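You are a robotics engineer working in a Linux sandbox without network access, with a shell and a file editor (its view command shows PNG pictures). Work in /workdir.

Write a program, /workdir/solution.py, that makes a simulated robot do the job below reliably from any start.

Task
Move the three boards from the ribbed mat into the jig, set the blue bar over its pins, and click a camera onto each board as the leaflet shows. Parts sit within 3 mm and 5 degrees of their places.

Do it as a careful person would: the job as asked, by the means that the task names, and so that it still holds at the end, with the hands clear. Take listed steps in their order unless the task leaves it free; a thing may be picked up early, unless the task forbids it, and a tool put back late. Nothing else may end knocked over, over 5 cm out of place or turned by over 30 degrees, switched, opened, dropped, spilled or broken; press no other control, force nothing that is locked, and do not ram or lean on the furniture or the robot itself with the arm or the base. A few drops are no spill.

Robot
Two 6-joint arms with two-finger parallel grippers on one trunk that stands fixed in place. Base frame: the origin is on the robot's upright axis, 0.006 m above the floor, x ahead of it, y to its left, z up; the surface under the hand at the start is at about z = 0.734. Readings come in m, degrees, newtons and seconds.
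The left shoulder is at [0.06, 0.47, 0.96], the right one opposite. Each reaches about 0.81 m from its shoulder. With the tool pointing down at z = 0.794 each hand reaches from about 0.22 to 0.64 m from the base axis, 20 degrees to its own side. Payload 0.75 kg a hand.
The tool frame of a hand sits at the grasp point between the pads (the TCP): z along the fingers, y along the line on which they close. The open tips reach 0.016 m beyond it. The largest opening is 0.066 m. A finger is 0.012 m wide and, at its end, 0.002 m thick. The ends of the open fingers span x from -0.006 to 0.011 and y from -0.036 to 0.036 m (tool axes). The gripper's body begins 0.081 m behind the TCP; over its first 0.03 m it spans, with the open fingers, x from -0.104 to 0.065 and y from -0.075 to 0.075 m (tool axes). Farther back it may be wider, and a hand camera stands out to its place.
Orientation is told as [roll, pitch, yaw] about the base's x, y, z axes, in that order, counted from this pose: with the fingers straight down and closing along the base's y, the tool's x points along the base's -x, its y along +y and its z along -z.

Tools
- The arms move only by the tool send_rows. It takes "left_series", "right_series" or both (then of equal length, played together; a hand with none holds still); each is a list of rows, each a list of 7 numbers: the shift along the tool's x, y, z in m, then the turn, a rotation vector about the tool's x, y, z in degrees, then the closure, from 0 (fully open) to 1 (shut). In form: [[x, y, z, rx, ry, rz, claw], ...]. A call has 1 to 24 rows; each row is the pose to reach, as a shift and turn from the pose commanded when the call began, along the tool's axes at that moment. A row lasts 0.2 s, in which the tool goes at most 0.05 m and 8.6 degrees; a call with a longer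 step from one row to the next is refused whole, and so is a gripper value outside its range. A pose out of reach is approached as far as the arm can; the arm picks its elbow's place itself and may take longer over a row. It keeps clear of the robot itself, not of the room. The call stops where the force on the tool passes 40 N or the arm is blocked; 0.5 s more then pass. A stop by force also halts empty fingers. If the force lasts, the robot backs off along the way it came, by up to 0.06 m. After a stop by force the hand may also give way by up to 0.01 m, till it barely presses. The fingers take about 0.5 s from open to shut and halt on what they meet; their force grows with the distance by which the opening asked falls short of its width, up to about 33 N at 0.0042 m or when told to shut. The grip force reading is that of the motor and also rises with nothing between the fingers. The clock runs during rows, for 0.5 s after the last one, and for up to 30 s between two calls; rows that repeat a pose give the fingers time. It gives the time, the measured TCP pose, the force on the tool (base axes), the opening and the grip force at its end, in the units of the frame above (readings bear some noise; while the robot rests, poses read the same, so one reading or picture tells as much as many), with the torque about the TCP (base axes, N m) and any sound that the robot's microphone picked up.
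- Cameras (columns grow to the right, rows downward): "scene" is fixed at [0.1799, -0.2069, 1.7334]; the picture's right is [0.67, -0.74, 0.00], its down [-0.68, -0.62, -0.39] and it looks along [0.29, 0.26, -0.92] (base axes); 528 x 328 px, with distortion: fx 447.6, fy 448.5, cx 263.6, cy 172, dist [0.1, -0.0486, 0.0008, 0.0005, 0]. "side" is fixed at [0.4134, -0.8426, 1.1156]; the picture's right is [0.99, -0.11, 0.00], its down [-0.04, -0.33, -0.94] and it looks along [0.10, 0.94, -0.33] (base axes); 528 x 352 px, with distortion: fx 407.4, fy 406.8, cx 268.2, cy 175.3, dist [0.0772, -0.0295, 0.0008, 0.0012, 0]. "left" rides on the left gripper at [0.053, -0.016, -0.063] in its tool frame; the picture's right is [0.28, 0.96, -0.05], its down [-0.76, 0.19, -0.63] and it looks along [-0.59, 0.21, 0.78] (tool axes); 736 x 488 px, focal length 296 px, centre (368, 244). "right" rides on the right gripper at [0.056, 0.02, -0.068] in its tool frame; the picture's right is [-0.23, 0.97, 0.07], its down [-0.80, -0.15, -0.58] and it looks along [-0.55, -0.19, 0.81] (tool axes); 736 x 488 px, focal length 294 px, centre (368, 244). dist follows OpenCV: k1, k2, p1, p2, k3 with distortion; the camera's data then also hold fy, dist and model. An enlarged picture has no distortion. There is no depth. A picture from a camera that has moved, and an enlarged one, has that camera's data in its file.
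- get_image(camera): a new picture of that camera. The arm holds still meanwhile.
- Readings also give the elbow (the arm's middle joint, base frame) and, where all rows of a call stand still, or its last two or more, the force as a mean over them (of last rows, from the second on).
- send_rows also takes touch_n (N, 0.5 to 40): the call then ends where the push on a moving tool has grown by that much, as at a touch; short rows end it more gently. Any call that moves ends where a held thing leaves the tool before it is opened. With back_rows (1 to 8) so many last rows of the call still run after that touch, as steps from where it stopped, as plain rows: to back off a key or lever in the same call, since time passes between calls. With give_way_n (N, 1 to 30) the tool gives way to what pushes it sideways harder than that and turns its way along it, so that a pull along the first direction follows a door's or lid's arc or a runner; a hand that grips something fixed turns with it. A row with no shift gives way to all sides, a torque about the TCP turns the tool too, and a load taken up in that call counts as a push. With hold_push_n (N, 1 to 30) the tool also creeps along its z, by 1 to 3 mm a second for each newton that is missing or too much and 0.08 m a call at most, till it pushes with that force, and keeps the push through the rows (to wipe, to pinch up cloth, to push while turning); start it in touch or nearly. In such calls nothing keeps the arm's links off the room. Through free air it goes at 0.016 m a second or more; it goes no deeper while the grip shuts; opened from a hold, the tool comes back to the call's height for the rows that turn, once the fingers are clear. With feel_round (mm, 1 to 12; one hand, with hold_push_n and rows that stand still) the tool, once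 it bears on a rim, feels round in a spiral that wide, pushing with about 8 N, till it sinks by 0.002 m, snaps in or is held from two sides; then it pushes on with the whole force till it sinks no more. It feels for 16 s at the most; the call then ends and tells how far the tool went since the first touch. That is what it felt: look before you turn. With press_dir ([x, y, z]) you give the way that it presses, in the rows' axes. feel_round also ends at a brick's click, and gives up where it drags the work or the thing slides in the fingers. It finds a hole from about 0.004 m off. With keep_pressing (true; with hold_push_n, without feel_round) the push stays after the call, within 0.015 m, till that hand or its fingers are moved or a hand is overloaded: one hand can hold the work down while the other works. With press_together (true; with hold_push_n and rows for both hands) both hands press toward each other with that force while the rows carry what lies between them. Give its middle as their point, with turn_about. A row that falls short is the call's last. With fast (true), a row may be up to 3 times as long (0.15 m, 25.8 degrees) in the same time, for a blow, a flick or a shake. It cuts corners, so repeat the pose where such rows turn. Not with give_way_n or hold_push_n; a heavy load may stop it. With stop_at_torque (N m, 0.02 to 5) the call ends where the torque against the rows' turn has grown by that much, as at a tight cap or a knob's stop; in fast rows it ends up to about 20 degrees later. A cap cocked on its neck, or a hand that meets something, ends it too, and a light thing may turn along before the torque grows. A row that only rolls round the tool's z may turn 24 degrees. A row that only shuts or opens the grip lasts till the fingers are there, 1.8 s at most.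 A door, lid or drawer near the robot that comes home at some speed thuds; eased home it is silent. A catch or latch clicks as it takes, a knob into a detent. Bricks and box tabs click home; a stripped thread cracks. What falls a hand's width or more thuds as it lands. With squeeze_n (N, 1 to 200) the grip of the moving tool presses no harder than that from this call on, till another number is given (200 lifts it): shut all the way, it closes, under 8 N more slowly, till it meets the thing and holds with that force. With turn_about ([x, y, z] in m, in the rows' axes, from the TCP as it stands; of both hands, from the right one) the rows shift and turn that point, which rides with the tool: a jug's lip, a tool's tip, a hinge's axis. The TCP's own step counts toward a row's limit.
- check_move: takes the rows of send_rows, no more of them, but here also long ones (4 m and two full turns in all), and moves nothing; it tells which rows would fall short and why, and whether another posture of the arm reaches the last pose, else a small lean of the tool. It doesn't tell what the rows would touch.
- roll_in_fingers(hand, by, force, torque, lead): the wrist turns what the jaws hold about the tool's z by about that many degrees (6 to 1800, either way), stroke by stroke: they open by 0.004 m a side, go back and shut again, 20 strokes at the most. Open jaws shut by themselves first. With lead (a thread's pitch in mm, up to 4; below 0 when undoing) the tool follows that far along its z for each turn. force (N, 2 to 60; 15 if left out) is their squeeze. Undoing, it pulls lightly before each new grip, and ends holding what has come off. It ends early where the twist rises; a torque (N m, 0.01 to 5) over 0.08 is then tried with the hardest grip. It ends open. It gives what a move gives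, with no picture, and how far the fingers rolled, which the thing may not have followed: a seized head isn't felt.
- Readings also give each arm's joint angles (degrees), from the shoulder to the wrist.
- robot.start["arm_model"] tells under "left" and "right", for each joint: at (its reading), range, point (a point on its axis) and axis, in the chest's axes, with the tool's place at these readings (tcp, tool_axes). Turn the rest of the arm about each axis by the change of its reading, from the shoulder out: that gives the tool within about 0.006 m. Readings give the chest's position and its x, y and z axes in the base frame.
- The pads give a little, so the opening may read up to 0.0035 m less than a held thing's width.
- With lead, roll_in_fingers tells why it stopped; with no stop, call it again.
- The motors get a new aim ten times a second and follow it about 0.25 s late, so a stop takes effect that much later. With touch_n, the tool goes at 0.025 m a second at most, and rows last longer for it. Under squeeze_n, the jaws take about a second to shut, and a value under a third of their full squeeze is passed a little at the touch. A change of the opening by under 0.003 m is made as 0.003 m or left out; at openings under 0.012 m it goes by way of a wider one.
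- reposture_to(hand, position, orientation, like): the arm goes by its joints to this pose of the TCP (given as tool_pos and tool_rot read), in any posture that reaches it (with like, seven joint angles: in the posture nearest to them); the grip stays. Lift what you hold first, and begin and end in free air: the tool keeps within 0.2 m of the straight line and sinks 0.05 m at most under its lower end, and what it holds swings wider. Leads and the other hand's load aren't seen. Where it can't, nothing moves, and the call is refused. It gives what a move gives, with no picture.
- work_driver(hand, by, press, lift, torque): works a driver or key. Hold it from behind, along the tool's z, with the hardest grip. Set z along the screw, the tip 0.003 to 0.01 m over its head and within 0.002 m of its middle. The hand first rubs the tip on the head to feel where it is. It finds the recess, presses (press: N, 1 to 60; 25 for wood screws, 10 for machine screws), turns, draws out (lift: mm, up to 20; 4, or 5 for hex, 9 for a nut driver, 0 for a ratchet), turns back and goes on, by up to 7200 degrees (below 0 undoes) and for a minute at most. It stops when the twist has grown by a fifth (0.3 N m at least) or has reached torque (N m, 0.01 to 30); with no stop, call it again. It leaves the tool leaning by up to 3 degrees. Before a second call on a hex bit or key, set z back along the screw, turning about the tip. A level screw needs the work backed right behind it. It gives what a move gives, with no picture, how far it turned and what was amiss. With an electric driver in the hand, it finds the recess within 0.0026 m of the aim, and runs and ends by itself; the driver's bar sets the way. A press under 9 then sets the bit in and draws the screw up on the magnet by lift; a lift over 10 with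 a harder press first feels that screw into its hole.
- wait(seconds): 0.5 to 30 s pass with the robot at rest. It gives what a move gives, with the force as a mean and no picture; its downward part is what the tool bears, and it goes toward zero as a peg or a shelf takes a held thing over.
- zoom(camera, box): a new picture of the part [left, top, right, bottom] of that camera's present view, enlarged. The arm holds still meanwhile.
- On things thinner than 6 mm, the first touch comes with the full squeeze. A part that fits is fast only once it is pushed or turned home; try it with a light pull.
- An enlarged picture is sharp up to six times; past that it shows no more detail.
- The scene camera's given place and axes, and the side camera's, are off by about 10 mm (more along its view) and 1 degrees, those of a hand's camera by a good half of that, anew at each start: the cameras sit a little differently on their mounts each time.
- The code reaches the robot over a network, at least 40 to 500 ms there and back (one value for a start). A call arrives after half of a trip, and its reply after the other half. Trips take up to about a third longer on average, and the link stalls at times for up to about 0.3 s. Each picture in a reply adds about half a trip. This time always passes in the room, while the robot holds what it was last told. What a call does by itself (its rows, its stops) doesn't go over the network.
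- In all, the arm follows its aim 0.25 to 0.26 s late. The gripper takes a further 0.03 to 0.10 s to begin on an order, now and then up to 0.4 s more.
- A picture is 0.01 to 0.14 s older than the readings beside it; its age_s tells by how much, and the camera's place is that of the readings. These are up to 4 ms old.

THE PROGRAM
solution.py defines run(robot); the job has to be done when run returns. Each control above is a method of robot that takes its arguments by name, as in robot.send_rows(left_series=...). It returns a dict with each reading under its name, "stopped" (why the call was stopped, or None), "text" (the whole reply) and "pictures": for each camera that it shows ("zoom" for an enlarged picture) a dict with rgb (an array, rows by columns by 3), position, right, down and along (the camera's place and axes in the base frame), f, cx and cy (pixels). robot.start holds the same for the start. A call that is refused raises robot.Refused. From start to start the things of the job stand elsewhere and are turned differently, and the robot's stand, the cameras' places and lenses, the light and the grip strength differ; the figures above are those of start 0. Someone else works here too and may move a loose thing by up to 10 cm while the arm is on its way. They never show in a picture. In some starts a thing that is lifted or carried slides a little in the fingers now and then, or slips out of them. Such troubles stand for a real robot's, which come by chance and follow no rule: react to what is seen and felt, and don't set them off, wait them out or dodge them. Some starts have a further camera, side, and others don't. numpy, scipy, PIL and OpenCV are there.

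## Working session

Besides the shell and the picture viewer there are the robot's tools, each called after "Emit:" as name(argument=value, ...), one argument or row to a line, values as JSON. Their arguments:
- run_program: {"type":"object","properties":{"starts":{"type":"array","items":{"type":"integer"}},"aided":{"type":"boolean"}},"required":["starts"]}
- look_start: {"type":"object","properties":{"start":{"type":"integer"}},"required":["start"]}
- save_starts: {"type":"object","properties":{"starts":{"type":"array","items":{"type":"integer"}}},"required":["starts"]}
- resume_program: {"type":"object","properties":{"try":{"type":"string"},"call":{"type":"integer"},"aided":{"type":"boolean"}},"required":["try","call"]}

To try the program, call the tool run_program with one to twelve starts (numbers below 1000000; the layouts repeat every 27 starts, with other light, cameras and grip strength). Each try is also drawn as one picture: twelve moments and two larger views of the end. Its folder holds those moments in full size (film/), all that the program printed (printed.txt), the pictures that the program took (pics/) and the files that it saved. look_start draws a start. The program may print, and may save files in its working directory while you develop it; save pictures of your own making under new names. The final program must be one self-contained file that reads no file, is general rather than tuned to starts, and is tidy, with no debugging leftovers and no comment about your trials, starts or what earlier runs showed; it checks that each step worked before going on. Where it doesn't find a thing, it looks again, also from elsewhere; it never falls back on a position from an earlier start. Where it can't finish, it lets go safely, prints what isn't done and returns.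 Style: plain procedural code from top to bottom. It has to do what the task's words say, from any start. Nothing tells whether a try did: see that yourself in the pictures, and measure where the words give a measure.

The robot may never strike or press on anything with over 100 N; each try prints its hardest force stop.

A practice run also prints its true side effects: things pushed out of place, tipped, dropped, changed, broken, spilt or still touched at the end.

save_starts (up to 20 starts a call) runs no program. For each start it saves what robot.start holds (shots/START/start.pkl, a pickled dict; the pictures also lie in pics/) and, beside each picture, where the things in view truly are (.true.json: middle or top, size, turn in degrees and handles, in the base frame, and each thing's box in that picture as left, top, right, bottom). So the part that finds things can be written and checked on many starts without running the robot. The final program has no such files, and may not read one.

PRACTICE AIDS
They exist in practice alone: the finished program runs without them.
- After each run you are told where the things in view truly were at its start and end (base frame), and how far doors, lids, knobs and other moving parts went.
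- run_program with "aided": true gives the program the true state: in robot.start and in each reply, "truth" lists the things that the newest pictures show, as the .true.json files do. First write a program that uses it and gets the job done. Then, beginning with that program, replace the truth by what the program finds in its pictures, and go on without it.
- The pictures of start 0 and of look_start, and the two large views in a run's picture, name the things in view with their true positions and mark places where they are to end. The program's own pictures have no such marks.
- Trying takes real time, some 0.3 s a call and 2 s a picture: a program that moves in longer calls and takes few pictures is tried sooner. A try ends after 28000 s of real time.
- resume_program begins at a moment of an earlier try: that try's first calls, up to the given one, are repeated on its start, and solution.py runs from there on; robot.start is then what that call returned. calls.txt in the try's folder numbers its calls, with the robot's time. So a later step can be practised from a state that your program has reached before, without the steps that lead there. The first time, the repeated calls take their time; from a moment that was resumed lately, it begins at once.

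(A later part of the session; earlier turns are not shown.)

```bash
cd /workdir && cat vis.py
```

```text
from itertools import product

import cv2
import numpy as np
from numpy.linalg import inv, norm
from scipy.spatial.transform import Rotation

# ---------------------------------------------------------------- poses (mm, degrees)


def pose(position=(0, 0, 0), turn=(0, 0, 0)):
    """4x4 pose from a position and a rotation vector."""
    T = np.eye(4)
    T[:3, :3] = Rotation.from_rotvec(turn, degrees=True).as_matrix()
    T[:3, 3] = position
    return T


def from_axes(axes, position):
    return pose(1000 * np.array(position), Rotation.from_matrix(np.transpose(axes)).as_rotvec(degrees=True))


def raised(place, height):
    return pose((0, 0, height)) @ place


def turn_of(T):
    return Rotation.from_matrix(T[:3, :3]).as_rotvec(degrees=True)


def yaw_of(T):
    return np.degrees(np.arctan2(T[1, 0], T[0, 0]))


def apply(T, points):
    return np.asarray(points, float) @ T[:3, :3].T + T[:3, 3]


# ---------------------------------------------------------------- shapes of the things
# A shape is a list of edge samples: point, direction, height of the foot below it, tint.
# The tint is the change of colour met when crossing the edge from its right to its left.

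TINTS = np.array([[.4, .4, .4], [-.4, -.4, -.4], [.5, .5, -1], [1, 0, -1], [-1, 0, 1], [0, -1, 1], [0, -.2, 1], [.4, -.9, 1]],
                 np.float32)
LIGHT, DARK, YELLOW, ORANGE, STEEL, BLUE, SKY, ROYAL = range(8)


def line(start, end, tint, step, foot=None):
    start, end = np.array(start, float), np.array(end, float)
    count = max(1, int(norm(end - start) / step))
    points = start + (end - start) * np.arange(1, count + 1)[:, None] / (count + 1)
    feet = points[:, 2] if foot is None else np.full(count, foot)
    return np.c_[points, np.tile((end - start) / norm(end - start), (count, 1)), feet, np.full(count, tint)]


def patch(x0, x1, y0, y1, z, tint, step, foot=None, sides=(0, 1, 2, 3)):
    corners = [(x0, y0, z), (x1, y0, z), (x1, y1, z), (x0, y1, z), (x0, y0, z)]
    return np.vstack([line(corners[i], corners[i + 1], tint, step, foot) for i in sides])


def disc(x, y, z, radius, tint, count, foot=None):
    c, s = np.cos(np.arange(count) * 2 * np.pi / count), np.sin(np.arange(count) * 2 * np.pi / count)
    one = np.ones(count)
    return np.c_[x + radius * c, y + radius * s, z * one, -s, c, 0 * one, (z if foot is None else foot) * one, tint * one]


def print_frame(x0, x1, y0, y1, step, sides=(0, 1, 2, 3)):
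    w = 0.24
    return np.vstack([patch(x0 - w, x1 + w, y0 - w, y1 + w, 0, LIGHT, step, sides=sides),
                      patch(x0 + w, x1 - w, y0 + w, y1 - w, 0, DARK, step, sides=sides)])


def moved(shape, place):
    points = apply(place, shape[:, :3])
    return np.c_[points, shape[:, 3:6] @ place[:3, :3].T, shape[:, 6] + points[:, 2] - shape[:, 2], shape[:, 7]]


def chamfered(face, crest, back):
    return (face, 0), (face, 16.2), (crest, 20.5), (back, 20.5), (back, 0)


def outline(corners, eye, tint, step):
    """The edges that bound a convex body as seen from eye."""
    shadow = (corners - eye)[:, :2] / (eye[2] - corners[:, 2:])
    ring = corners[cv2.convexHull(np.float32(shadow), returnPoints=False)[:, 0]]
    return np.vstack([line(a, b, tint, step) for a, b in zip(ring, np.roll(ring, -1, axis=0))])


def fingers_shape(width):
    edges = []
    for side in (1, -1):
        corners = np.array([(12, 12.6, -9), (7.04, 1.66, 16), (7.04, .06, 16), (-2.94, .06, 16), (-17.06, 3.9, -24)])
        corners = ((corners + (0, width / 2, 0)) * (1, side, 1))[::side]
        edges += [line(a, b, DARK, 0.8) for a, b in zip(corners, corners[1:])]
    return np.vstack(edges)


BOARD_ROUGH = np.vstack([
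    patch(-60.8, -28.8, -30.1, 30.7, .5, LIGHT, 3), disc(46.5, 16.5, 4.5, 12.1, YELLOW, 24, foot=.6),
    disc(46.5, 16.5, 4.75, 9.85, STEEL, 20), patch(45, 53.5, -20.1, -11.9, 3.6, LIGHT, 3)])
BOARD_FINE = np.vstack(
    [disc(-33.1 - 7.6 * i, y, .67, 1, DARK, 8) for i in range(4) for y in (22, 7.8, -6.8, -21)]
    + [disc(-22.5, y, 0, 1.69, LIGHT, 12) for y in np.arange(-17, 19, 5)]
    + [disc(x, y, 0, 2.65, LIGHT, 16) for x, y in ((57.5, -23.1), (5.5, 27), (2.5, -26.5), (-25, 25.5), (-25.5, -24))]
    + [print_frame(-18, 26, -17, 24, 2), print_frame(28.38, 34.19, -13.84, -1.19, 1)])
MODULE_EDGES = np.vstack([
    disc(0, 0, 4.44, 3.27, DARK, 36, foot=4), disc(0, 0, 4.44, 1.33, BLUE, 12),
    patch(-15.86, -14.91, -7.4, 2.37, .79, LIGHT, .45), patch(-13.3, -5, -3.02, 3.02, .26, ORANGE, .6, sides=(0, 2)),
    line((-7.53, 2.3, .37), (-7.53, -2.3, .37), BLUE, .6), line((-13.5, -2.8, .79), (-13.5, 2.8, .79), STEEL, .6, foot=.26)])
SLOTS = (92, 0, -92)
JIG_EDGES = np.vstack(
    [patch(-105.7, 105.7, -155.7, 155.7, 0, ORANGE, 6, foot=-7.6)]
    + [patch(-87.6, 98, y - 21.8, y + 21.8, 9.7, STEEL, 6, foot=0, sides=(0, 1, 2)) for y in SLOTS])
JIG_POSTS = [np.array(corners) * (1, side, 1) + (0, slot, 0) for slot in SLOTS for side in (1, -1) for corners in (
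    *([(x, y, z) for x in ends for y, z in chamfered(30.9, 33.5, 36.6)] for ends in ((-67.8, -58.7), (2.1, 14.2))),
    [(x, y, z) for x, z in chamfered(24.7, 27.6, 29.8) for y in (27.9, 35)],
    [(x, y, z) for x, z in chamfered(-91.2, -94.3, -97.3) for y in (16, 25.1)])]
BAR_EDGES = np.vstack([patch(-148, 148, -7.7, 7.7, 0, ROYAL, 3, sides=(0, 2)), patch(-151.8, 151.8, -7.7, 7.7, 0, ROYAL, 1, sides=(1, 3)),
                       disc(-142, 0, 0, 4.72, DARK, 28), disc(142, 0, 0, 4.72, DARK, 28)])
REST_EDGES = patch(-48, 48, -52, 52, 0, LIGHT, 4)

# ---------------------------------------------------------------- finding shapes in pictures


def make_view(picture, correction=np.eye(4)):
    return {"pose": from_axes([picture["right"], picture["down"], picture["along"]], picture["position"]) @ correction,
            "f": picture["f"], "centre": np.array([picture["cx"], picture["cy"]]) - 0.5,
            "rgb": cv2.GaussianBlur(picture["rgb"].astype(np.float32), (0, 0), 0.7),
            "open": np.ones(picture["rgb"].shape[:2], np.uint8)}


def pixels(view, local):
    """Pixels of points given in the camera's axes."""
    return local[..., :2] / np.maximum(local[..., 2:], 1) * view["f"] + view["centre"]


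def sample(image, at):
    at = at.astype(np.float32)
    return cv2.remap(image, at[..., 0], at[..., 1], cv2.INTER_LINEAR)


def silhouette(shape, eye):
    """Edge points as seen from eye: a side that faces it shows its foot."""
    points = shape[:, :3].copy()
    facing = np.cross(eye - points, shape[:, 3:6])[:, 2] > 0
    points[facing, 2] = shape[facing, 6]
    return points


def match_edges(view, shape, place, reach):
    """Looks across each edge of the shape for the step in colour that belongs to it."""
    to_camera = inv(view["pose"]) @ place
    points = silhouette(shape, inv(to_camera)[:3, 3])
    local = apply(to_camera, points)
    at = pixels(view, local)
    shown = (sample(view["open"], at[None])[0] > 0) & (local[:, 2] > 10)
    points, local, at, shape = points[shown], local[shown], at[shown], shape[shown]
    if not shown.any():
        return points, at, at, np.zeros(0, bool)
    along = pixels(view, local + 0.1 * shape[:, 3:6] @ to_camera[:3, :3].T) - at
    along /= norm(along, axis=1, keepdims=True)
    across = np.c_[along[:, 1], -along[:, 0]]
    span = int(np.clip(reach * view["f"] / np.median(local[:, 2]), 2, 40)) + 2
    steps = np.arange(-span, span + 1)
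    strip = sum(sample(view["rgb"], at[:, None] + steps[:, None] * across[:, None] + k * along[:, None]) for k in (-1, 0, 1)) / 3
    rise = np.einsum("nsc,nc->ns", strip[:, 2:] - strip[:, :-2], TINTS[shape[:, 7].astype(int)])
    before, here, after = rise[:, :-2], rise[:, 1:-1], rise[:, 2:]
    merit = np.sqrt(here * ((here >= before) & (here > after) & (here > 7))) * np.exp(-(steps[2:-2] / span) ** 2)
    best = np.arange(len(at)), merit.argmax(1)
    offset = steps[2:-2][best[1]] + (before - after)[best] / np.minimum(2 * (before - 2 * here + after)[best], -1e-6)
    return points, at + offset[:, None] * across, across, merit[best] > 0


def fit(sights, guess, reaches, leeway=(15, 15, 15, 3, 3, 10), place=None):
    """Pose at which the shapes lie on their edges in the views, and the share of edges found there."""
    place = guess if place is None else place
    stiffness = 1 / np.square(leeway)
    for reach in reaches:
        matches = [match_edges(view, shape, place, reach) for view, shape in sights]
        for _ in range(3):
            drift = inv(guess) @ place
            normal, pull, hits = np.diag(stiffness), stiffness * np.r_[drift[:3, 3], turn_of(drift)], []
            for (view, _), (points, edge, across, found) in zip(sights, matches):
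                to_camera = inv(view["pose"]) @ place
                local = apply(to_camera, points)
                scale = view["f"] / local[:, 2]
                error = ((pixels(view, local) - edge) * across).sum(1)
                slope = scale[:, None] * np.c_[across, -(across * local[:, :2]).sum(1) / local[:, 2]] @ to_camera[:3, :3]
                slope = np.c_[slope, np.radians(np.cross(points, slope))]
                spread = np.maximum(0.6, reach * scale / 2.5)
                weight = found / (1 + (error / spread) ** 2) ** 2 / (2 * spread) ** 2
                normal += slope.T @ (slope * weight[:, None])
                pull += slope.T @ (weight * error)
                hits += list(found & (abs(error) < np.maximum(1, reach * scale / 2)))
            change = -np.linalg.solve(normal, pull)
            place = place @ pose(change[:3], change[3:])
    return place, np.sum(hits) / max(len(hits), 60)


def top_view(view, frame, half, grain):
    """The picture laid on the plane z = 0 of frame: rows run along y, columns along x."""
    xs, ys = (np.arange(-n, n + 1) * grain for n in np.ceil(np.divide(half, grain)))
    local = apply(inv(view["pose"]) @ frame, np.stack(np.broadcast_arrays(xs, ys[:, None], 0), -1))
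    at = pixels(view, local)
    blur = 0.4 * grain * view["f"] / norm(view["pose"][:3, 3] - frame[:3, 3])
    shown = cv2.erode(sample(view["open"], at) * (local[..., 2] > 10), np.ones((5, 5)))
    return sample(cv2.GaussianBlur(view["rgb"], (0, 0), blur), at), shown


def scan(view, shape, guess, reach, twist, grain, count=1):
    """The likeliest poses of the shape in its plane, within reach and twist of the guess."""
    eye = apply(inv(guess), view["pose"][:3, 3])
    rim = int(norm(shape[:, :3], axis=1).max() * 1.2 / grain) + 2
    turns = np.linspace(-twist, twist, 2 * int(twist * rim / 150) + 3)
    image, shown = top_view(view, guess, np.ones(2) * reach + rim * grain, grain)
    image = cv2.GaussianBlur(image, (0, 0), 1)
    angles = np.arange(16) * np.pi / 8
    answer = {}
    for tint in np.unique(shape[:, 7]):
        down, right = np.gradient(image @ TINTS[int(tint)])
        gain = shown / (np.hypot(down, right) + 1 + image.mean(2) / 25)
        answer[tint] = [((right * np.cos(a) + down * np.sin(a)) * gain).astype(np.float32) for a in angles]
    size = np.subtract(shown.shape, 2 * rim)
    best, best_turn = np.full(size, -1e9, np.float32), np.zeros(size)
    for turn in turns:
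        turned = pose(turn=(0, 0, turn))
        points = silhouette(shape, apply(inv(turned), eye))
        points = apply(turned, [points, points + shape[:, 3:6]])
        points, onward = eye + (points - eye) * eye[2] / (eye[2] - points[..., 2:])
        cells = np.clip(np.round(points[:, :2] / grain).astype(int) + rim, 0, 2 * rim)
        facing = np.round(np.arctan2((onward - points)[:, 0], (points - onward)[:, 1]) * 8 / np.pi).astype(int) % 16
        score = np.zeros(size, np.float32)
        for (x, y), way, tint in zip(cells, facing, shape[:, 7]):
            score += answer[tint][way][y:y + size[0], x:x + size[1]]
        best_turn[score > best] = turn
        best = np.maximum(best, score)
    places = []
    for _ in range(count):
        y, x = np.unravel_index(best.argmax(), size)
        places.append(guess @ pose(((x - size[1] // 2) * grain, (y - size[0] // 2) * grain, 0), (0, 0, best_turn[y, x])))
        cv2.circle(best, (int(x), int(y)), rim // 2, -1e9, -1)
    return places


def yellow(rgb):
    red, green, blue = np.moveaxis(rgb, -1, 0)
    return (blue < 0.58 * green) & (red > 0.9 * green) & (red < 1.24 * green)


def tumbled_boards(view, bench):
    """Poses for boards that lie askew: any yellow ring may hold a coin cell, with the white keypad in some direction from it."""
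    turns = Rotation.from_euler("xyz", list(product(range(-50, 51, 10), range(-48, 25, 6), range(0, 360, 3))), degrees=True)
    square, coin = patch(-1, 1, -1, 1, 0, LIGHT, .3)[:, :3], np.array([46.5, 16.5, 3])
    rims = [(square * (16 + out, 30 + out, 1) - (44.8, 0, 0) - coin) @ turns.inv().as_matrix() for out in (-3, 3)]
    rings, places = cv2.dilate(np.uint8(yellow(view["rgb"])), np.ones((5, 5))), []
    for ring in cv2.findContours(rings, cv2.RETR_EXTERNAL, cv2.CHAIN_APPROX_NONE)[0]:
        (middle, radius), fits = cv2.minEnclosingCircle(ring), []
        for blur in (1.5, 2.5, 3.5, 4.5):
            centre = apply(view["pose"], np.r_[middle - view["centre"], view["f"]] * 12.2 / max(radius - blur, 1))
            if -20 < centre[2] - bench < 140:
                inside, outside = (sample(view["rgb"].min(2), pixels(view, apply(inv(view["pose"]), centre + rim))) for rim in rims)
                for turn in turns[np.argsort((outside - inside).clip(-60).sum(1))[:4]].as_rotvec(degrees=True):
                    fits.append(fit([(view, BOARD_ROUGH)], pose(centre, turn) @ pose(-coin), (6, 4.5, 3, 2, 1.5)))
        places += [place for place, _ in sorted(fits, key=lambda result: result[1])[-2:]]
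    return places


def shape_from(eye, edges, kind):
    """The edges, with the outlines of the kind's posts, as far as none of its covers hides them from eye."""
    shape = np.vstack([edges] + [outline(post, eye, SKY, 3) for post in kind.get("posts", ())])
    for frame, box in kind.get("covers", ()):
        start, ends = apply(inv(frame), eye), apply(inv(frame), silhouette(shape, eye))
        crossings = (np.reshape(box, (3, 2)).T[:, None] - start) / (ends - start)
        entering, leaving = crossings.min(0).max(1), crossings.max(0).min(1)
        shape = shape[(entering > leaving) | (leaving > 0.999)]
    return shape


def home_in(view, kind, guesses, reach, twist):
    """Scans and fits ever finer shapes round one guess after another; gives the best pose and its share of edges found."""
    stages = [stage for stage in kind["stages"][:-1] if reach > 2.5 * stage[1]] + kind["stages"][-1:]
    leeway = (reach, reach, min(reach / 3, 10), kind["sway"], 2, twist)
    results = []
    for guess in guesses:
        place, near = guess, (reach, twist)
        for stage, (edges, grain) in enumerate(stages):
            shape = shape_from(apply(inv(place), view["pose"][:3, 3]), edges, kind)
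            place = scan(view, shape, place, *near, grain)[0]
            prior = prior if stage else place
            place, share = fit([(view, shape)], prior, grain * np.array([3, 2, 1.4, 1, 1]), leeway, place)
            near = (2 * grain, 2)
        results.append((place, share))
        if share > 0.8:
            break
    return max(results, key=lambda result: result[1])
```

```bash
cd /workdir && cat mot.py
```

```text
from vis import *

# ---------------------------------------------------------------- the arms
# Hand poses are those of the middle of the finger tips, with the axes of the tool.

TIP = pose((2.05, 0, 16))
DOWN = pose(turn=(0, 180, 0))
SHOULDERS = {"left": np.array([60, 470, 960]), "right": np.array([60, -470, 960])}
UPPER_ARM, FOREARM, WRIST = 305.8, 300.0, pose((0, 0, 199.7)) @ TIP
WIDEST = 66
CARRIER = np.array([(x, y, -depth) for x, depth, outer in ((-26, 53, 30), (8, 62, 30), (10, 85, 48), (-26, 100, 48)) for y in (5, outer)])
STIFFNESS = np.array([43, 265, 227, 78, 37, 10])


class Mishap(Exception):
    """A step did not work out."""


def wrist_of(side, hands):
    return (hands @ inv(WRIST))[..., :3, 3] - SHOULDERS[side]


def joints_for(side, hands):
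    x, y, z = wrist_of(side, hands).T
    bend = np.arccos(np.clip((x * x + y * y + z * z - UPPER_ARM ** 2 - FOREARM ** 2) / (2 * UPPER_ARM * FOREARM), -1, 1))
    swing = np.arctan2(y, x)
    lift = np.arctan2(np.hypot(x, y), z) - np.arctan2(FOREARM * np.sin(bend), UPPER_ARM + FOREARM * np.cos(bend))
    forearm = Rotation.from_euler("ZY", np.c_[swing, lift + bend])
    return np.degrees(np.c_[swing, lift, bend, (forearm.inv() * Rotation.from_matrix(hands[:, :3, :3])).as_euler("ZYZ")])


def hand_at(side, q):
    return (pose(SHOULDERS[side], (0, 0, q[0])) @ pose(turn=(0, q[1], 0)) @ pose((0, 0, UPPER_ARM), (0, q[2], 0))
            @ pose((0, 0, FOREARM), (0, 0, q[3])) @ pose(turn=(0, q[4], 0)) @ pose(turn=(0, 0, q[5])) @ WRIST)


def spare_reach(side, hands):
    """How far each hand pose is from the arm's limits, in about mm."""
    q = joints_for(side, hands)
    return np.min([598 - norm(wrist_of(side, hands), axis=1), 2 * (81 - q[:, 1]), 2 * (q[:, 4] - 12), 2 * (124 - q[:, 4]),
                   2 * (172 - abs(q[:, 5]))], axis=0)


def note(arm, reply):
    side = arm["side"]
    turn = Rotation.from_euler("xyz", reply[side + "_tool_rot"], degrees=True).as_rotvec(degrees=True)
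    arm["hand"] = pose(1000 * np.array(reply[side + "_tool_pos"]), turn) @ DOWN @ TIP
    arm["width"] = 1000 * reply[side + "_width"]
    arm["reply"] = reply


def give(q):
    """How far the joints sag under the arm's weight, and how far friction holds them back."""
    out = UPPER_ARM * np.sin(np.radians(q[1])) + FOREARM * np.sin(np.radians(q[1] + q[2]))
    return np.array([0, out / 380, .5, 0, .1, 0]), np.array([.27, out / 640, .45, .03, .05, .15])


def joints_now(arm):
    return joints_for(arm["side"], arm["hand"][None])[0]


def call(arm, control, **arguments):
    try:
        return getattr(arm["robot"], control)(**arguments)
    except arm["robot"].Refused as refusal:
        raise Mishap(f"the robot refused a call: {refusal}") from None


def take_aim(arm):
    """Gives the arm an absolute aim where it stands, from which later rows are counted."""
    position, orientation, angles = (list(arm["reply"][arm["side"] + name]) for name in ("_tool_pos", "_tool_rot", "_joint angles"))
    reply = call(arm, "reposture_to", hand=arm["side"], position=position, orientation=orientation, like=angles)
    arm["aim"], arm["trim"] = arm["hand"], np.zeros(6)
    note(arm, reply)


def send(arm, aims, **options):
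    for first in range(0, len(aims), 24):
        steps = [TIP @ inv(arm["aim"]) @ aim @ inv(TIP) for aim in aims[first:first + 24]]
        rows = [[*(step[:3, 3] / 1000).tolist(), *turn_of(step).tolist(), arm["claw"]] for step in steps]
        note(arm, call(arm, "send_rows", **{arm["side"] + "_series": rows}, **options))
        arm["aim"] = aims[first:first + 24][-1]
        arm["heard"] += arm["reply"]["text"]
        if arm["reply"]["stopped"]:
            arm["aim"] = arm["hand"]
            raise Mishap(f"the {arm['side']} arm was stopped: {arm['reply']['stopped']}")


def drive(arm, angles, step, free=True):
    """Leads the joints through the angles, aiming each ahead by its sag and its friction; in free air it learns the rest."""
    side, start = arm["side"], joints_now(arm)
    ways = np.clip(np.diff([start, *angles], axis=0) * len(angles) / 0.03, -1, 1)
    aims = [arm["aim"]]
    for q, way in zip(angles, ways):
        sag, friction = give(q)
        aims += between(aims[-1], hand_at(side, q + arm["trim"] - sag + friction * way), step)
    send(arm, aims[1:] + aims[-1:] * 3)
    if free:
        reached = joints_now(arm)
        lead = angles[-1] + friction * ways[-1] - reached
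        moved = (reached - start) * ways[-1] > 0.12
        arm["trim"] += 0.3 * np.clip(lead - np.where(moved, friction * ways[-1], np.clip(lead, -friction, friction)), -1, 1)


def glide(arm, *goals):
    path = [hand for start, end in zip((arm["hand"], *goals), goals) for hand in between(start, end, 6)]
    drive(arm, joints_for(arm["side"], np.array(path)), 12)


def nudge(arm, goal, free=True):
    """A short exact move: the sticky swing and elbow joints rest, so the hand may tilt a little."""
    side, q, moving = arm["side"], joints_now(arm), [1, 3, 4, 5]
    start = q.copy()
    for _ in range(3):
        hands = [hand_at(side, angles) for angles in (q, *(q + 0.1 * np.eye(6)[moving]))]
        misses = np.array([[*(goal - hand)[:3, 3], turn_of(goal @ inv(hand))[2]] for hand in hands])
        q[moving] += 0.1 * np.linalg.solve((misses[0] - misses[1:]).T, misses[0])
    if q[1] > start[1] - 0.1:
        q[1] = max(q[1], start[1] + 0.03)
    drive(arm, [q], 1, free)


def bear_down(arm, force):
    """Aims the soft joints so far past where they stand that the finger tips press straight down with the force."""
    q = joints_now(arm)
    heights = np.array([hand_at(arm["side"], angles)[2, 3] for angles in (q, *(q + np.eye(6)))])
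    levers = (heights[0] - heights[1:]) / np.radians(1) / 1000
    drive(arm, [q + np.degrees(force * levers / STIFFNESS)], 4, free=False)


def rattle(arm, radius):
    """Circles and twists the hand a little as it bears down, so that what it holds slides off a chamfer."""
    position, upright = arm["aim"][:3, 3], pose(turn=turn_of(arm["aim"]))
    circles = [pose(position + radius * np.array([np.cos(angle), np.sin(angle), 0]), (0, 0, radius / 3 * np.sin(1.5 * angle))) @ upright
               for angle in np.arange(16) * np.pi / 4]
    send(arm, circles + [arm["aim"]] * 2)


def between(start, end, step, spin=0):
    """Poses on the straight way to end; the turn about the vertical is made spin whole turns longer."""
    change = Rotation.from_matrix(end[:3, :3] @ start[:3, :3].T).as_quat(canonical=True)
    yaw = 2 * np.degrees(np.arctan2(change[2], change[3])) + 360 * spin
    tilt = turn_of(pose(turn=(0, 0, -yaw)) @ end @ inv(start))
    shift = end[:3, 3] - start[:3, 3]
    count = int(max(norm(shift) / step, np.hypot(yaw, norm(tilt)) / 6)) + 1
    upright = pose(turn=turn_of(start))
    return [pose(start[:3, 3] + k * shift, (0, 0, k * yaw)) @ pose(turn=k * tilt) @ upright
            for k in np.arange(1, count + 1) / count]


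def open_to(arm, width):
    """Sets the opening that the fingers take during the next move."""
    arm["claw"] = float(np.clip(1 - width / WIDEST, 0, 1))


def set_opening(arm, width, **options):
    open_to(arm, width)
    send(arm, [arm["aim"]] * 3, **options)


# ---------------------------------------------------------------- the hand cameras


def hide(view, points):
    """Leaves out the part of the view that a body with these corners covers."""
    outline = cv2.convexHull(np.int32(pixels(view, apply(inv(view["pose"]), points))))
    cv2.fillConvexPoly(view["open"], outline, 0)


def finger_corners(width, side, depths):
    return np.array([(x, side * (width / 2 + y), -d) for d in depths
                     for x in (5.3 + .2 * d, -5.3 - .353 * d) for y in (.096 * d - .3, 1.9 + .45 * d)])


def look(arm, points=None, fingers=False):
    """A picture of the hand's camera, enlarged to the points if there are any."""
    camera, lens = arm["hand"] @ arm["mount"], arm["lens"]
    if points is None:
        picture = call(arm, "get_image", camera=arm["side"])["pictures"][arm["side"]]
    else:
        size = np.array(lens["open"].shape[::-1])
        at = np.clip(pixels(lens, apply(inv(camera), points)), 0, size)
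        extent = size * np.clip((np.ptp(at, axis=0) / size).max(), 1 / 6, 1)
        corner = np.clip((at.min(0) + at.max(0) - extent) / 2, 0, size - extent)
        picture = call(arm, "zoom", camera=arm["side"], box=[*corner.tolist(), *(corner + extent).tolist()])["pictures"]["zoom"]
    view = make_view(picture)
    view["pose"] = camera
    for side in () if fingers else (1, -1):
        hide(view, apply(arm["hand"], finger_corners(arm["width"], side, (-.3, 70))))
        hide(view, apply(arm["hand"], (CARRIER + (0, arm["width"] / 2, 0)) * (1, side, 1)))
    return view


def calibrate(arm):
    """Finds the camera's true place on the hand from the outline of the fingers; tells whether they were made out."""
    given = arm["hand"] @ inv(TIP)
    shape, leeway = fingers_shape(arm["width"]), (6, 6, 8, .3, .3, .3)
    wide = look(arm, fingers=True)
    tool, _ = max((fit([(wide, shape)], given, (12, 10, 8, 6, 4, 3, 2, 1), leeway, given @ pose(shift))
                   for shift in product((-15, -5, 5, 15), repeat=3)), key=lambda result: result[1])
    close = look(arm, apply(tool, shape[shape[:, 2] > 0, :3]), fingers=True)
    tool, share = fit([(wide, shape), (close, shape)], given, (1, .6, .4, .3), leeway, tool)
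    if share > 0.6:
        arm["mount"] = inv(tool @ TIP) @ wide["pose"]
    return share > 0.6


def make_arm(robot, side):
    arm = {"robot": robot, "side": side, "claw": 0.0, "heard": "", "lens": make_view(robot.start["pictures"][side])}
    note(arm, robot.start)
    arm["mount"] = inv(arm["hand"]) @ arm["lens"]["pose"]
    return arm
```

```bash
cd /workdir && sed -n 1,320p job.py
```

```text
from mot import *

# ---------------------------------------------------------------- the things of the job
# Boxes are x0, x1, y0, y1, z0, z1 in the thing's own frame. A grip is the hand's pose in that frame.


def make_grips(point, leans, flips=(0, 180), headings=(0,)):
    """Grips across the thing's y axis, with the fingers' lowest corner at the point; all is then turned by each heading."""
    return np.array([pose(turn=(0, 0, heading)) @ pose(np.add(point, (corner, 0, abs(corner))), (0, -lean, 0)) @ pose(turn=(0, 0, flip)) @ DOWN
                     for lean, corner in zip(leans, 5 * np.sin(np.radians(leans))) for flip in flips for heading in headings])


def make_tilts(rolls, pitches=(0,)):
    return np.array([pose(turn=(roll, pitch, 0)) for roll in rolls for pitch in pitches])


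def laying_out(*steps):
    """A lifted board's printer hangs from its hinge, so the board comes down nose up and backwards to lay it out."""
    return [pose((61 + ahead, 0, height), (0, -tilt, 0)) @ pose((-61, 0, 0)) for ahead, height, tilt in steps]


BOARD = {"name": "board", "stages": [(BOARD_ROUGH, 1.5), (BOARD_FINE, .3)], "tops": (20, 45), "foot": 6.3, "apart": 45, "field": 150,
         "boxes": [(-62, 61, -31, 31, -5.5, 4), (61, 130, -41, 41, -5.5, 35), (61, 100, -41, 41, -66, 0)],
         "width": 61, "opening": WIDEST, "squeeze": 200, "travel": 145, "descent": (12, 7), "play": .6, "seating": ((7, 2), (7, 4)), "proud": 1.2, "slack": 2, "sway": 2, "tilts": make_tilts(range(-6, 7, 3)),
         "way_in": laying_out((25, 62, 15), (0, 42, 8), (0, 24, 0)),
         "way_down": laying_out((70, 80, 15), (30, 52, 15), (0, 31, 0), (0, 15, 0)),
         "grips": make_grips((4, .45, -4.2), range(-15, 46, 5))}
BAR = {"name": "bar", "stages": [(BAR_EDGES, 2), (BAR_EDGES, .6)], "tops": (17, 45), "foot": 17, "apart": 100, "field": 200,
       "boxes": [(-152, 152, -8, 8, -15, 0)],
       "width": 16, "opening": 36, "squeeze": 200, "travel": 110, "descent": (30, 26), "play": .6, "seating": ((5, 2), (5, 3), (5, 4)), "proud": 2, "slack": 2.5, "sway": .05, "tilts": make_tilts(range(-15, 16, 5)),
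       "way_in": [pose((0, 0, 54)), pose((0, 0, 38))], "way_down": [pose((0, 0, 20))],
       "grips": make_grips((-70, 0, -10), range(0, 16, 5), flips=(180,), headings=(0, 180))}
CAMERA = {"name": "camera", "stages": [(MODULE_EDGES, .5), (MODULE_EDGES, .2)], "tops": (9, 28, 47), "foot": .3, "apart": 25, "field": 70,
          "boxes": [(-17.4, -13.5, -8.1, 3.1, -.3, .9), (-13.5, -4, -3.1, 3.1, -.3, .4), (-4.2, 4.2, -4.2, 4.2, -.3, 4.5)],
          "width": 8.3, "opening": 17, "squeeze": 32, "travel": 95, "descent": (7,), "play": .8, "seating": ((2, 0),), "proud": 2.4, "slack": 1.2, "sway": 2, "tilts": make_tilts(range(-16, 17, 4), range(-10, 11, 5)),
          "way_in": [pose((0, 0, 28)), pose((0, 0, 14))], "way_down": [pose((0, 0, 18))],
          "grips": make_grips((0, 0, .8), range(-30, 46, 5))}
JIG = {"name": "jig", "stages": [(JIG_EDGES, 3), (JIG_EDGES, .6)], "posts": JIG_POSTS, "covers": [], "tops": (8,), "apart": 100, "sway": 2,
       "boxes": [(-106, 106, -156, 156, -8, 21), (-86, -70, 134, 150, 0, 44), (-86, -70, -150, -134, 0, 44)]}
REST = {"name": "module rest", "stages": [(REST_EDGES, 2), (REST_EDGES, .7)], "tops": (15,), "apart": 100, "sway": 2,
        "boxes": [(-48, 48, -52, 52, -15, 0)]}
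ON_LENS = make_grips((0, 0, 4.4), range(20, 51, 5), flips=(180,), headings=range(-60, 61, 15))
IN_SLOT = [pose((-30, y, 16)) for y in SLOTS]
ON_PINS = [pose((-77.8, 0, 32), (0, 0, turn)) for turn in (90, -90)]
ON_BOARD = pose((46.77, -5.02, 1.35))
PLATFORM = (np.eye(4), (-500, 185, -800, 800, 0, 842))
BEHIND_JIG = (160, 600, -900, 900, 0, 300)
MAT_UNDER_BOARD = (-80, 80, -50, 50, -20, -6)
BENCH_POINTS = [(490, 230), (500, -100), (340, -150), (500, -340), (350, 90), (500, 80), (430, 380), (380, -380), (600, 330), (600, -420)]
TRAVEL_HEIGHT = 100
TRIES = 16


def corners_of(box):
    return np.array(list(product(box[:2], box[2:4], box[4:])))


def offset_between(a, b):
    """Distance and angle between two poses."""
    return norm((a - b)[:3, 3]), norm(turn_of(inv(a) @ b))


def things_of(cell, kind):
    return [thing for thing in cell["things"] if thing["kind"]["name"] == kind["name"]]


# ---------------------------------------------------------------- planning


def obstacles(cell, but=None):
    return cell["fixed"] + [(thing["place"], box) for thing in cell["things"] if thing is not but for box in thing["kind"]["boxes"]]


def clearance(places, points, blocks):
    """For each of the places, how near the points that ride on it come to any block."""
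    room = np.full(len(places), 100.0)
    for frame, (x0, x1, y0, y1, _, top) in blocks:
        relative = inv(frame) @ places
        x, y, z = np.swapaxes(relative[:, :3, :3] @ points.T + relative[:, :3, 3:], 0, 1)
        room = np.minimum(room, np.max([x0 - x, x - x1, y0 - y, y - y1, z - top], axis=0).min(1))
    return room


def hand_points(opening):
    body = [(x, side * y, -depth) for side in (1, -1)
            for x, y, depth in ((28, 75, 80), (-28, 75, 80), (28, 45, 80), (-28, 45, 80), (-106, 25, 111), (-85, 25, 118),
                                (56, 28, 72), (66, 28, 88))]
    return np.vstack([body] + [finger_corners(opening, side, (25, 40, 55)) for side in (1, -1)])


def outline_points(kind):
    return np.array([(x, y, box[4]) for box in kind["boxes"] for x in np.linspace(*box[:2], 7) for y in np.linspace(*box[2:4], 3)])


def backed_off(hands, height):
    """Hand poses that much higher: the first 30 mm straight up, the rest half way back along the fingers."""
    hands = np.array(hands)
    slant = np.maximum(np.asarray(height) - 30, 0)[..., None] / 2
    hands[..., :2, 3] += slant * hands[..., :2, 2] / hands[..., 2:3, 2]
    hands[..., 2, 3] += height
    return hands


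def aloft(cell, hands, height=TRAVEL_HEIGHT):
    return backed_off(hands, np.maximum(cell["bench"] + height - hands[..., 2, 3], 0))


def strain(cell, side, thing, places, grips, way=()):
    """Grows as taking the thing, or putting it by that way, brings the hand near the arm's limits or other things."""
    kind = thing["kind"]
    stations = [places @ step @ grips for step in (*way[:1], np.eye(4))]
    reach = np.min([spare_reach(side, hands) for hands in stations + [aloft(cell, stations[0], kind["travel"])]], axis=0)
    room = np.min([clearance(hands, hand_points(kind["opening"]), obstacles(cell, thing)) for hands in stations], axis=0)
    return np.exp(np.minimum((12 - reach) / 5, 20)) + np.exp(np.minimum((8 - room) / 4, 20))


def awkwardness(grips):
    """Fingers that stand upright hold best, and a camera that looks straight down sees best."""
    lean, slant = np.degrees(np.arccos(np.clip(-grips[:, 2, :3] @ [[0, -.6], [0, 0], [1, .8]], -1, 1))).T
    return (lean / 40) ** 2 + (slant / 42) ** 4


def eased(cell, side, thing, place, grips, way=()):
    """For each grip, the least strain with the thing at the place, and the slight tilt that gives it."""
    tilts = thing["kind"]["tilts"]
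    costs = np.array([(norm(turn_of(tilt)) / 3) ** 2 + strain(cell, side, thing, place @ tilt, grips, way) for tilt in tilts])
    return costs.min(0), tilts[costs.argmin(0)]


def winding(side, hands):
    """The turn of the wrist's last joint, scaled so that a change of it counts as a cost."""
    return joints_for(side, hands.reshape(-1, 4, 4))[:, 5] / 200


def free_spots(cell, thing):
    """Places on the bare bench for the thing, and how cramped each is."""
    kind = thing["kind"]
    spots = np.array([pose((x, y, cell["bench"] + kind["foot"]), (0, 0, yaw))
                      for x in range(250, 480, 20) for y in range(-300, 301, 25) for yaw in range(0, 360, 15)])
    blocks = [block for block in obstacles(cell, thing) if block is not cell["floor"]]
    room = np.min([clearance(spots @ pose((ahead, 0, 0)), outline_points(kind) * (1, 1, 0) - (0, 0, 50), blocks)
                   for ahead in (0, kind["way_down"][0][0, 3] * 0.6)], axis=0)
    free = room >= min(15, room.max())
    return spots[free], np.exp((30 - room[free]) / 8)


def plan(cell, thing, seats):
    """The best arm and grip for moving the thing, and its seat; or a free spot, if it has to be taken anew there."""
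    kind = thing["kind"]
    if "grip" in thing:
        grips, takes = np.array([thing["grip"], *kind["grips"]]), {(thing["side"], 0): 0}
    else:
        grips = kind["grips"]
        takes = {(side, i): cost for side in SHOULDERS
                 for i, cost in enumerate(awkwardness(grips) + eased(cell, side, thing, thing["place"], grips)[0])}
    puts, ways = [], []
    for side, seat in product(SHOULDERS, seats):
        goal = cell["jig"]["place"] @ seat
        wound = winding(side, goal @ grips)
        carrying = abs(wound - winding(side, thing["place"] @ grips)) + 6 * thing.get("misses", 0)
        for i, cost in enumerate(awkwardness(grips) + eased(cell, side, thing, goal, grips, kind["way_in"])[0]):
            puts.append((cost, side, i, wound[i]))
            ways.append({"cost": takes.get((side, i), np.inf) + carrying[i] + cost, "side": side, "grip": grips[i], "seat": seat})
    relay_cost = 4 + 4 * thing.get("relays", 0) + 4 * ("grip" in thing)
    if min(way["cost"] for way in ways) > min(takes.values()) + min(puts)[0] + relay_cost:
        spots, cramped = free_spots(cell, thing)
        onward = np.min([cost + strain(cell, side, thing, spots, grips[i]) + abs(wound - winding(side, spots @ grips[i]))
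                         for cost, side, i, wound in sorted(puts)[:5]], axis=0)
        for side, i in sorted(takes, key=takes.get)[:8]:
            carrying = abs(winding(side, spots @ grips[i]) - winding(side, thing["place"] @ grips[i]))
            costs = takes[side, i] + carrying + strain(cell, side, thing, spots, grips[i], kind["way_down"]) + cramped + onward
            ways.append({"cost": relay_cost + costs.min(), "side": side, "grip": grips[i], "spot": spots[costs.argmin()]})
    return min(ways, key=lambda way: way["cost"])


# ---------------------------------------------------------------- moving about


def travel(cell, arm, goal, height=TRAVEL_HEIGHT, load=()):
    """Takes the hand to the goal at travel height, turning it round in the open if need be."""
    side = arm["side"]
    if arm["hand"][2, 3] < cell["bench"] + height - 15:
        withdraw(cell, arm, height)
    start, routes = arm["hand"], []
    for spin in (0, 1, -1):
        routes.append(direct := between(start, goal, 30, spin))
        for skip in (0, len(direct) // 4):
            turning = np.array(direct[skip:len(direct) - skip])
            turning[:, :2, 3] = 390, 0.6 * SHOULDERS[side][1]
            routes.append([*between(start, turning[0], 30), *turning[1:], *between(turning[-1], goal, 30)])
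    points = np.vstack([hand_points(arm["width"]), *load])

    def merit(route):
        hands = np.array([start, *route])
        jump = abs(np.diff(joints_for(side, hands), axis=0)).max()
        return min(10, spare_reach(side, hands[1:]).min(), clearance(hands[1:], points, cell["fixed"]).min(), 40 - jump) - len(route) / 20

    drive(arm, joints_for(side, np.array(max(routes, key=merit))), 45)


def withdraw(cell, arm, height):
    glide(arm, raised(arm["hand"], 30), aloft(cell, arm["hand"], max(height, arm["hand"][2, 3] + 31 - cell["bench"])))


def park(cell, arm):
    place = pose((300, 1.1 * SHOULDERS[arm["side"]][1], 950)) @ DOWN
    if offset_between(arm["hand"], place)[0] > 30:
        travel(cell, arm, place)


def use(cell, side):
    """The arm of that side, with the other one out of its way."""
    park(cell, cell["arms"]["left" if side == "right" else "right"])
    return cell["arms"][side]


def lower(arm, distance, step):
    """Lowers the hand till it bears on something; tells whether it does."""
    start = arm["hand"]
    while start[2, 3] - arm["hand"][2, 3] < distance:
        height = arm["hand"][2, 3]
        nudge(arm, raised(start, height - start[2, 3] - step), free=False)
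        if height - arm["hand"][2, 3] < step / 2:
            return True
    return False


# ---------------------------------------------------------------- looking


def sight(arm, kind, guesses, reach, twist, cover=None):
    """Looks closely for a thing near the guesses; gives its pose and how well it was made out."""
    edges = kind["stages"][-1][0]
    view = look(arm, apply(guesses[0], np.vstack([edges[:, :3] + (x, y, 0) for x in (-reach, reach) for y in (-reach, reach)])))
    for box in cover["kind"]["boxes"] if cover else ():
        hide(view, apply(cover["place"], corners_of(box)))
    return home_in(view, kind, guesses, reach, twist)


def locate(arm, thing, reach, twist=4, cover=None, others=()):
    """Brings the thing's place up to date; others are further poses that it may have."""
    guesses = [raised(thing["place"], height) for height in (0, -10, 10) if abs(height) < reach]
    place, share = sight(arm, thing["kind"], [*guesses, *others], reach, twist, cover)
    if share < 0.4:
        raise Mishap(f"the {thing['kind']['name']} was not seen where it was expected")
    thing["place"] = place


def on_sample_card(view, place):
    ring = pixels(view, apply(inv(view["pose"]) @ place, disc(0, 0, -5, 39, YELLOW, 36)[None, :, :3]))
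    return yellow(sample(view["rgb"], ring)).sum() >= 4


def discover(cell, arm, view, kind, guesses, count):
    """Adds the things of the kind that lie at the guesses, each checked in an enlarged picture, till that many are known."""
    shape, grain = kind["stages"][0]
    for guess in guesses:
        known = things_of(cell, kind)
        place, share = fit([(view, shape)], guess, grain * np.array([4, 3, 2, 1.4, 1]), (15, 15, 8, kind["sway"], 2, 10))
        if len(known) < count and share > 0.6 and all(
                offset_between(thing["place"], place)[0] > max(kind["apart"], 45 * ("seat" in thing)) for thing in known):
            place, share = sight(arm, kind, [place, place @ pose(turn=(0, 0, 180))], 5 * grain, 5)
            if share > 0.55 and not on_sample_card(view, place) and all(offset_between(thing["place"], place)[0] > 15 for thing in known):
                cell["things"].append({"kind": kind, "place": place})


def overlook(cell, side, point, height):
    """Brings the hand to where its camera looks down on the point between the fingers."""
    arm = use(cell, side)
    x, y = point - SHOULDERS[side][:2]
    out = np.clip(np.hypot(x, y) - 0.25 * height, 260, 560 - 0.2 * height)
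    open_to(arm, WIDEST)
    travel(cell, arm, pose((*SHOULDERS[side][:2], cell["bench"] + height), (0, 0, np.degrees(np.arctan2(y, x))))
           @ pose((out, arm["mount"][1, 3] * height / 120, 0)) @ DOWN)
    return arm


def survey(cell, wanted, points, reach, side=None):
    """Looks round one point after another till the wanted number of each kind is known; tells whether it is."""
    for point in np.array(points):
        if all(len(things_of(cell, kind)) >= count for kind, count in wanted):
            break
        arm = overlook(cell, side or ("left" if point[1] > 0 else "right"), point, min(reach + 80, 280))
        centre = pose((*point, cell["bench"]))
        view = look(arm, apply(centre, corners_of((-reach - 15, reach + 15) * 2 + (0, 15))))
        for kind, count in wanted:
            for top in kind["tops"] if "jig" in cell else kind["tops"][:1]:
                if len(things_of(cell, kind)) < count:
                    shape, grain = kind["stages"][0]
                    discover(cell, arm, view, kind, scan(view, shape, raised(centre, top), reach, 180, grain * (1 + (reach > 150) / 2), 2 * count), count)
            if kind is BOARD and "jig" in cell:
                discover(cell, arm, view, kind, tumbled_boards(view, cell["bench"]), count)
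    return all(len(things_of(cell, kind)) >= count for kind, count in wanted)


def search(cell, kind, count, place, side=None):
    """Looks for that many further things of the kind at the place and all round it; gives those found."""
    known = len(things_of(cell, kind))
    points = [place[:2, 3] + 1.3 * kind["field"] * np.array(step) for step in sorted(product((0, -1, 1), repeat=2), key=norm)]
    survey(cell, [(kind, known + count)], points, kind["field"], side)
    return things_of(cell, kind)[known:]


# ---------------------------------------------------------------- handling


def close_in(arm, goal, play, height_play):
    """Nudges the hand till it stands at the goal; it isn't lifted for a trifle, as the shoulder jerks when it turns back."""
    sunk = 0
    for tries in range(10):
        nudge(arm, raised(goal, sunk))
        *aside, above = (arm["hand"] - goal)[:3, 3]
        if norm(aside) < play * 1.1 ** tries and abs(above) < height_play + tries / 4:
            return
        if above > 8:
            break
        sunk = above if -height_play < above < 0 else 0
    raise Mishap("the hand did not get to its goal")
```

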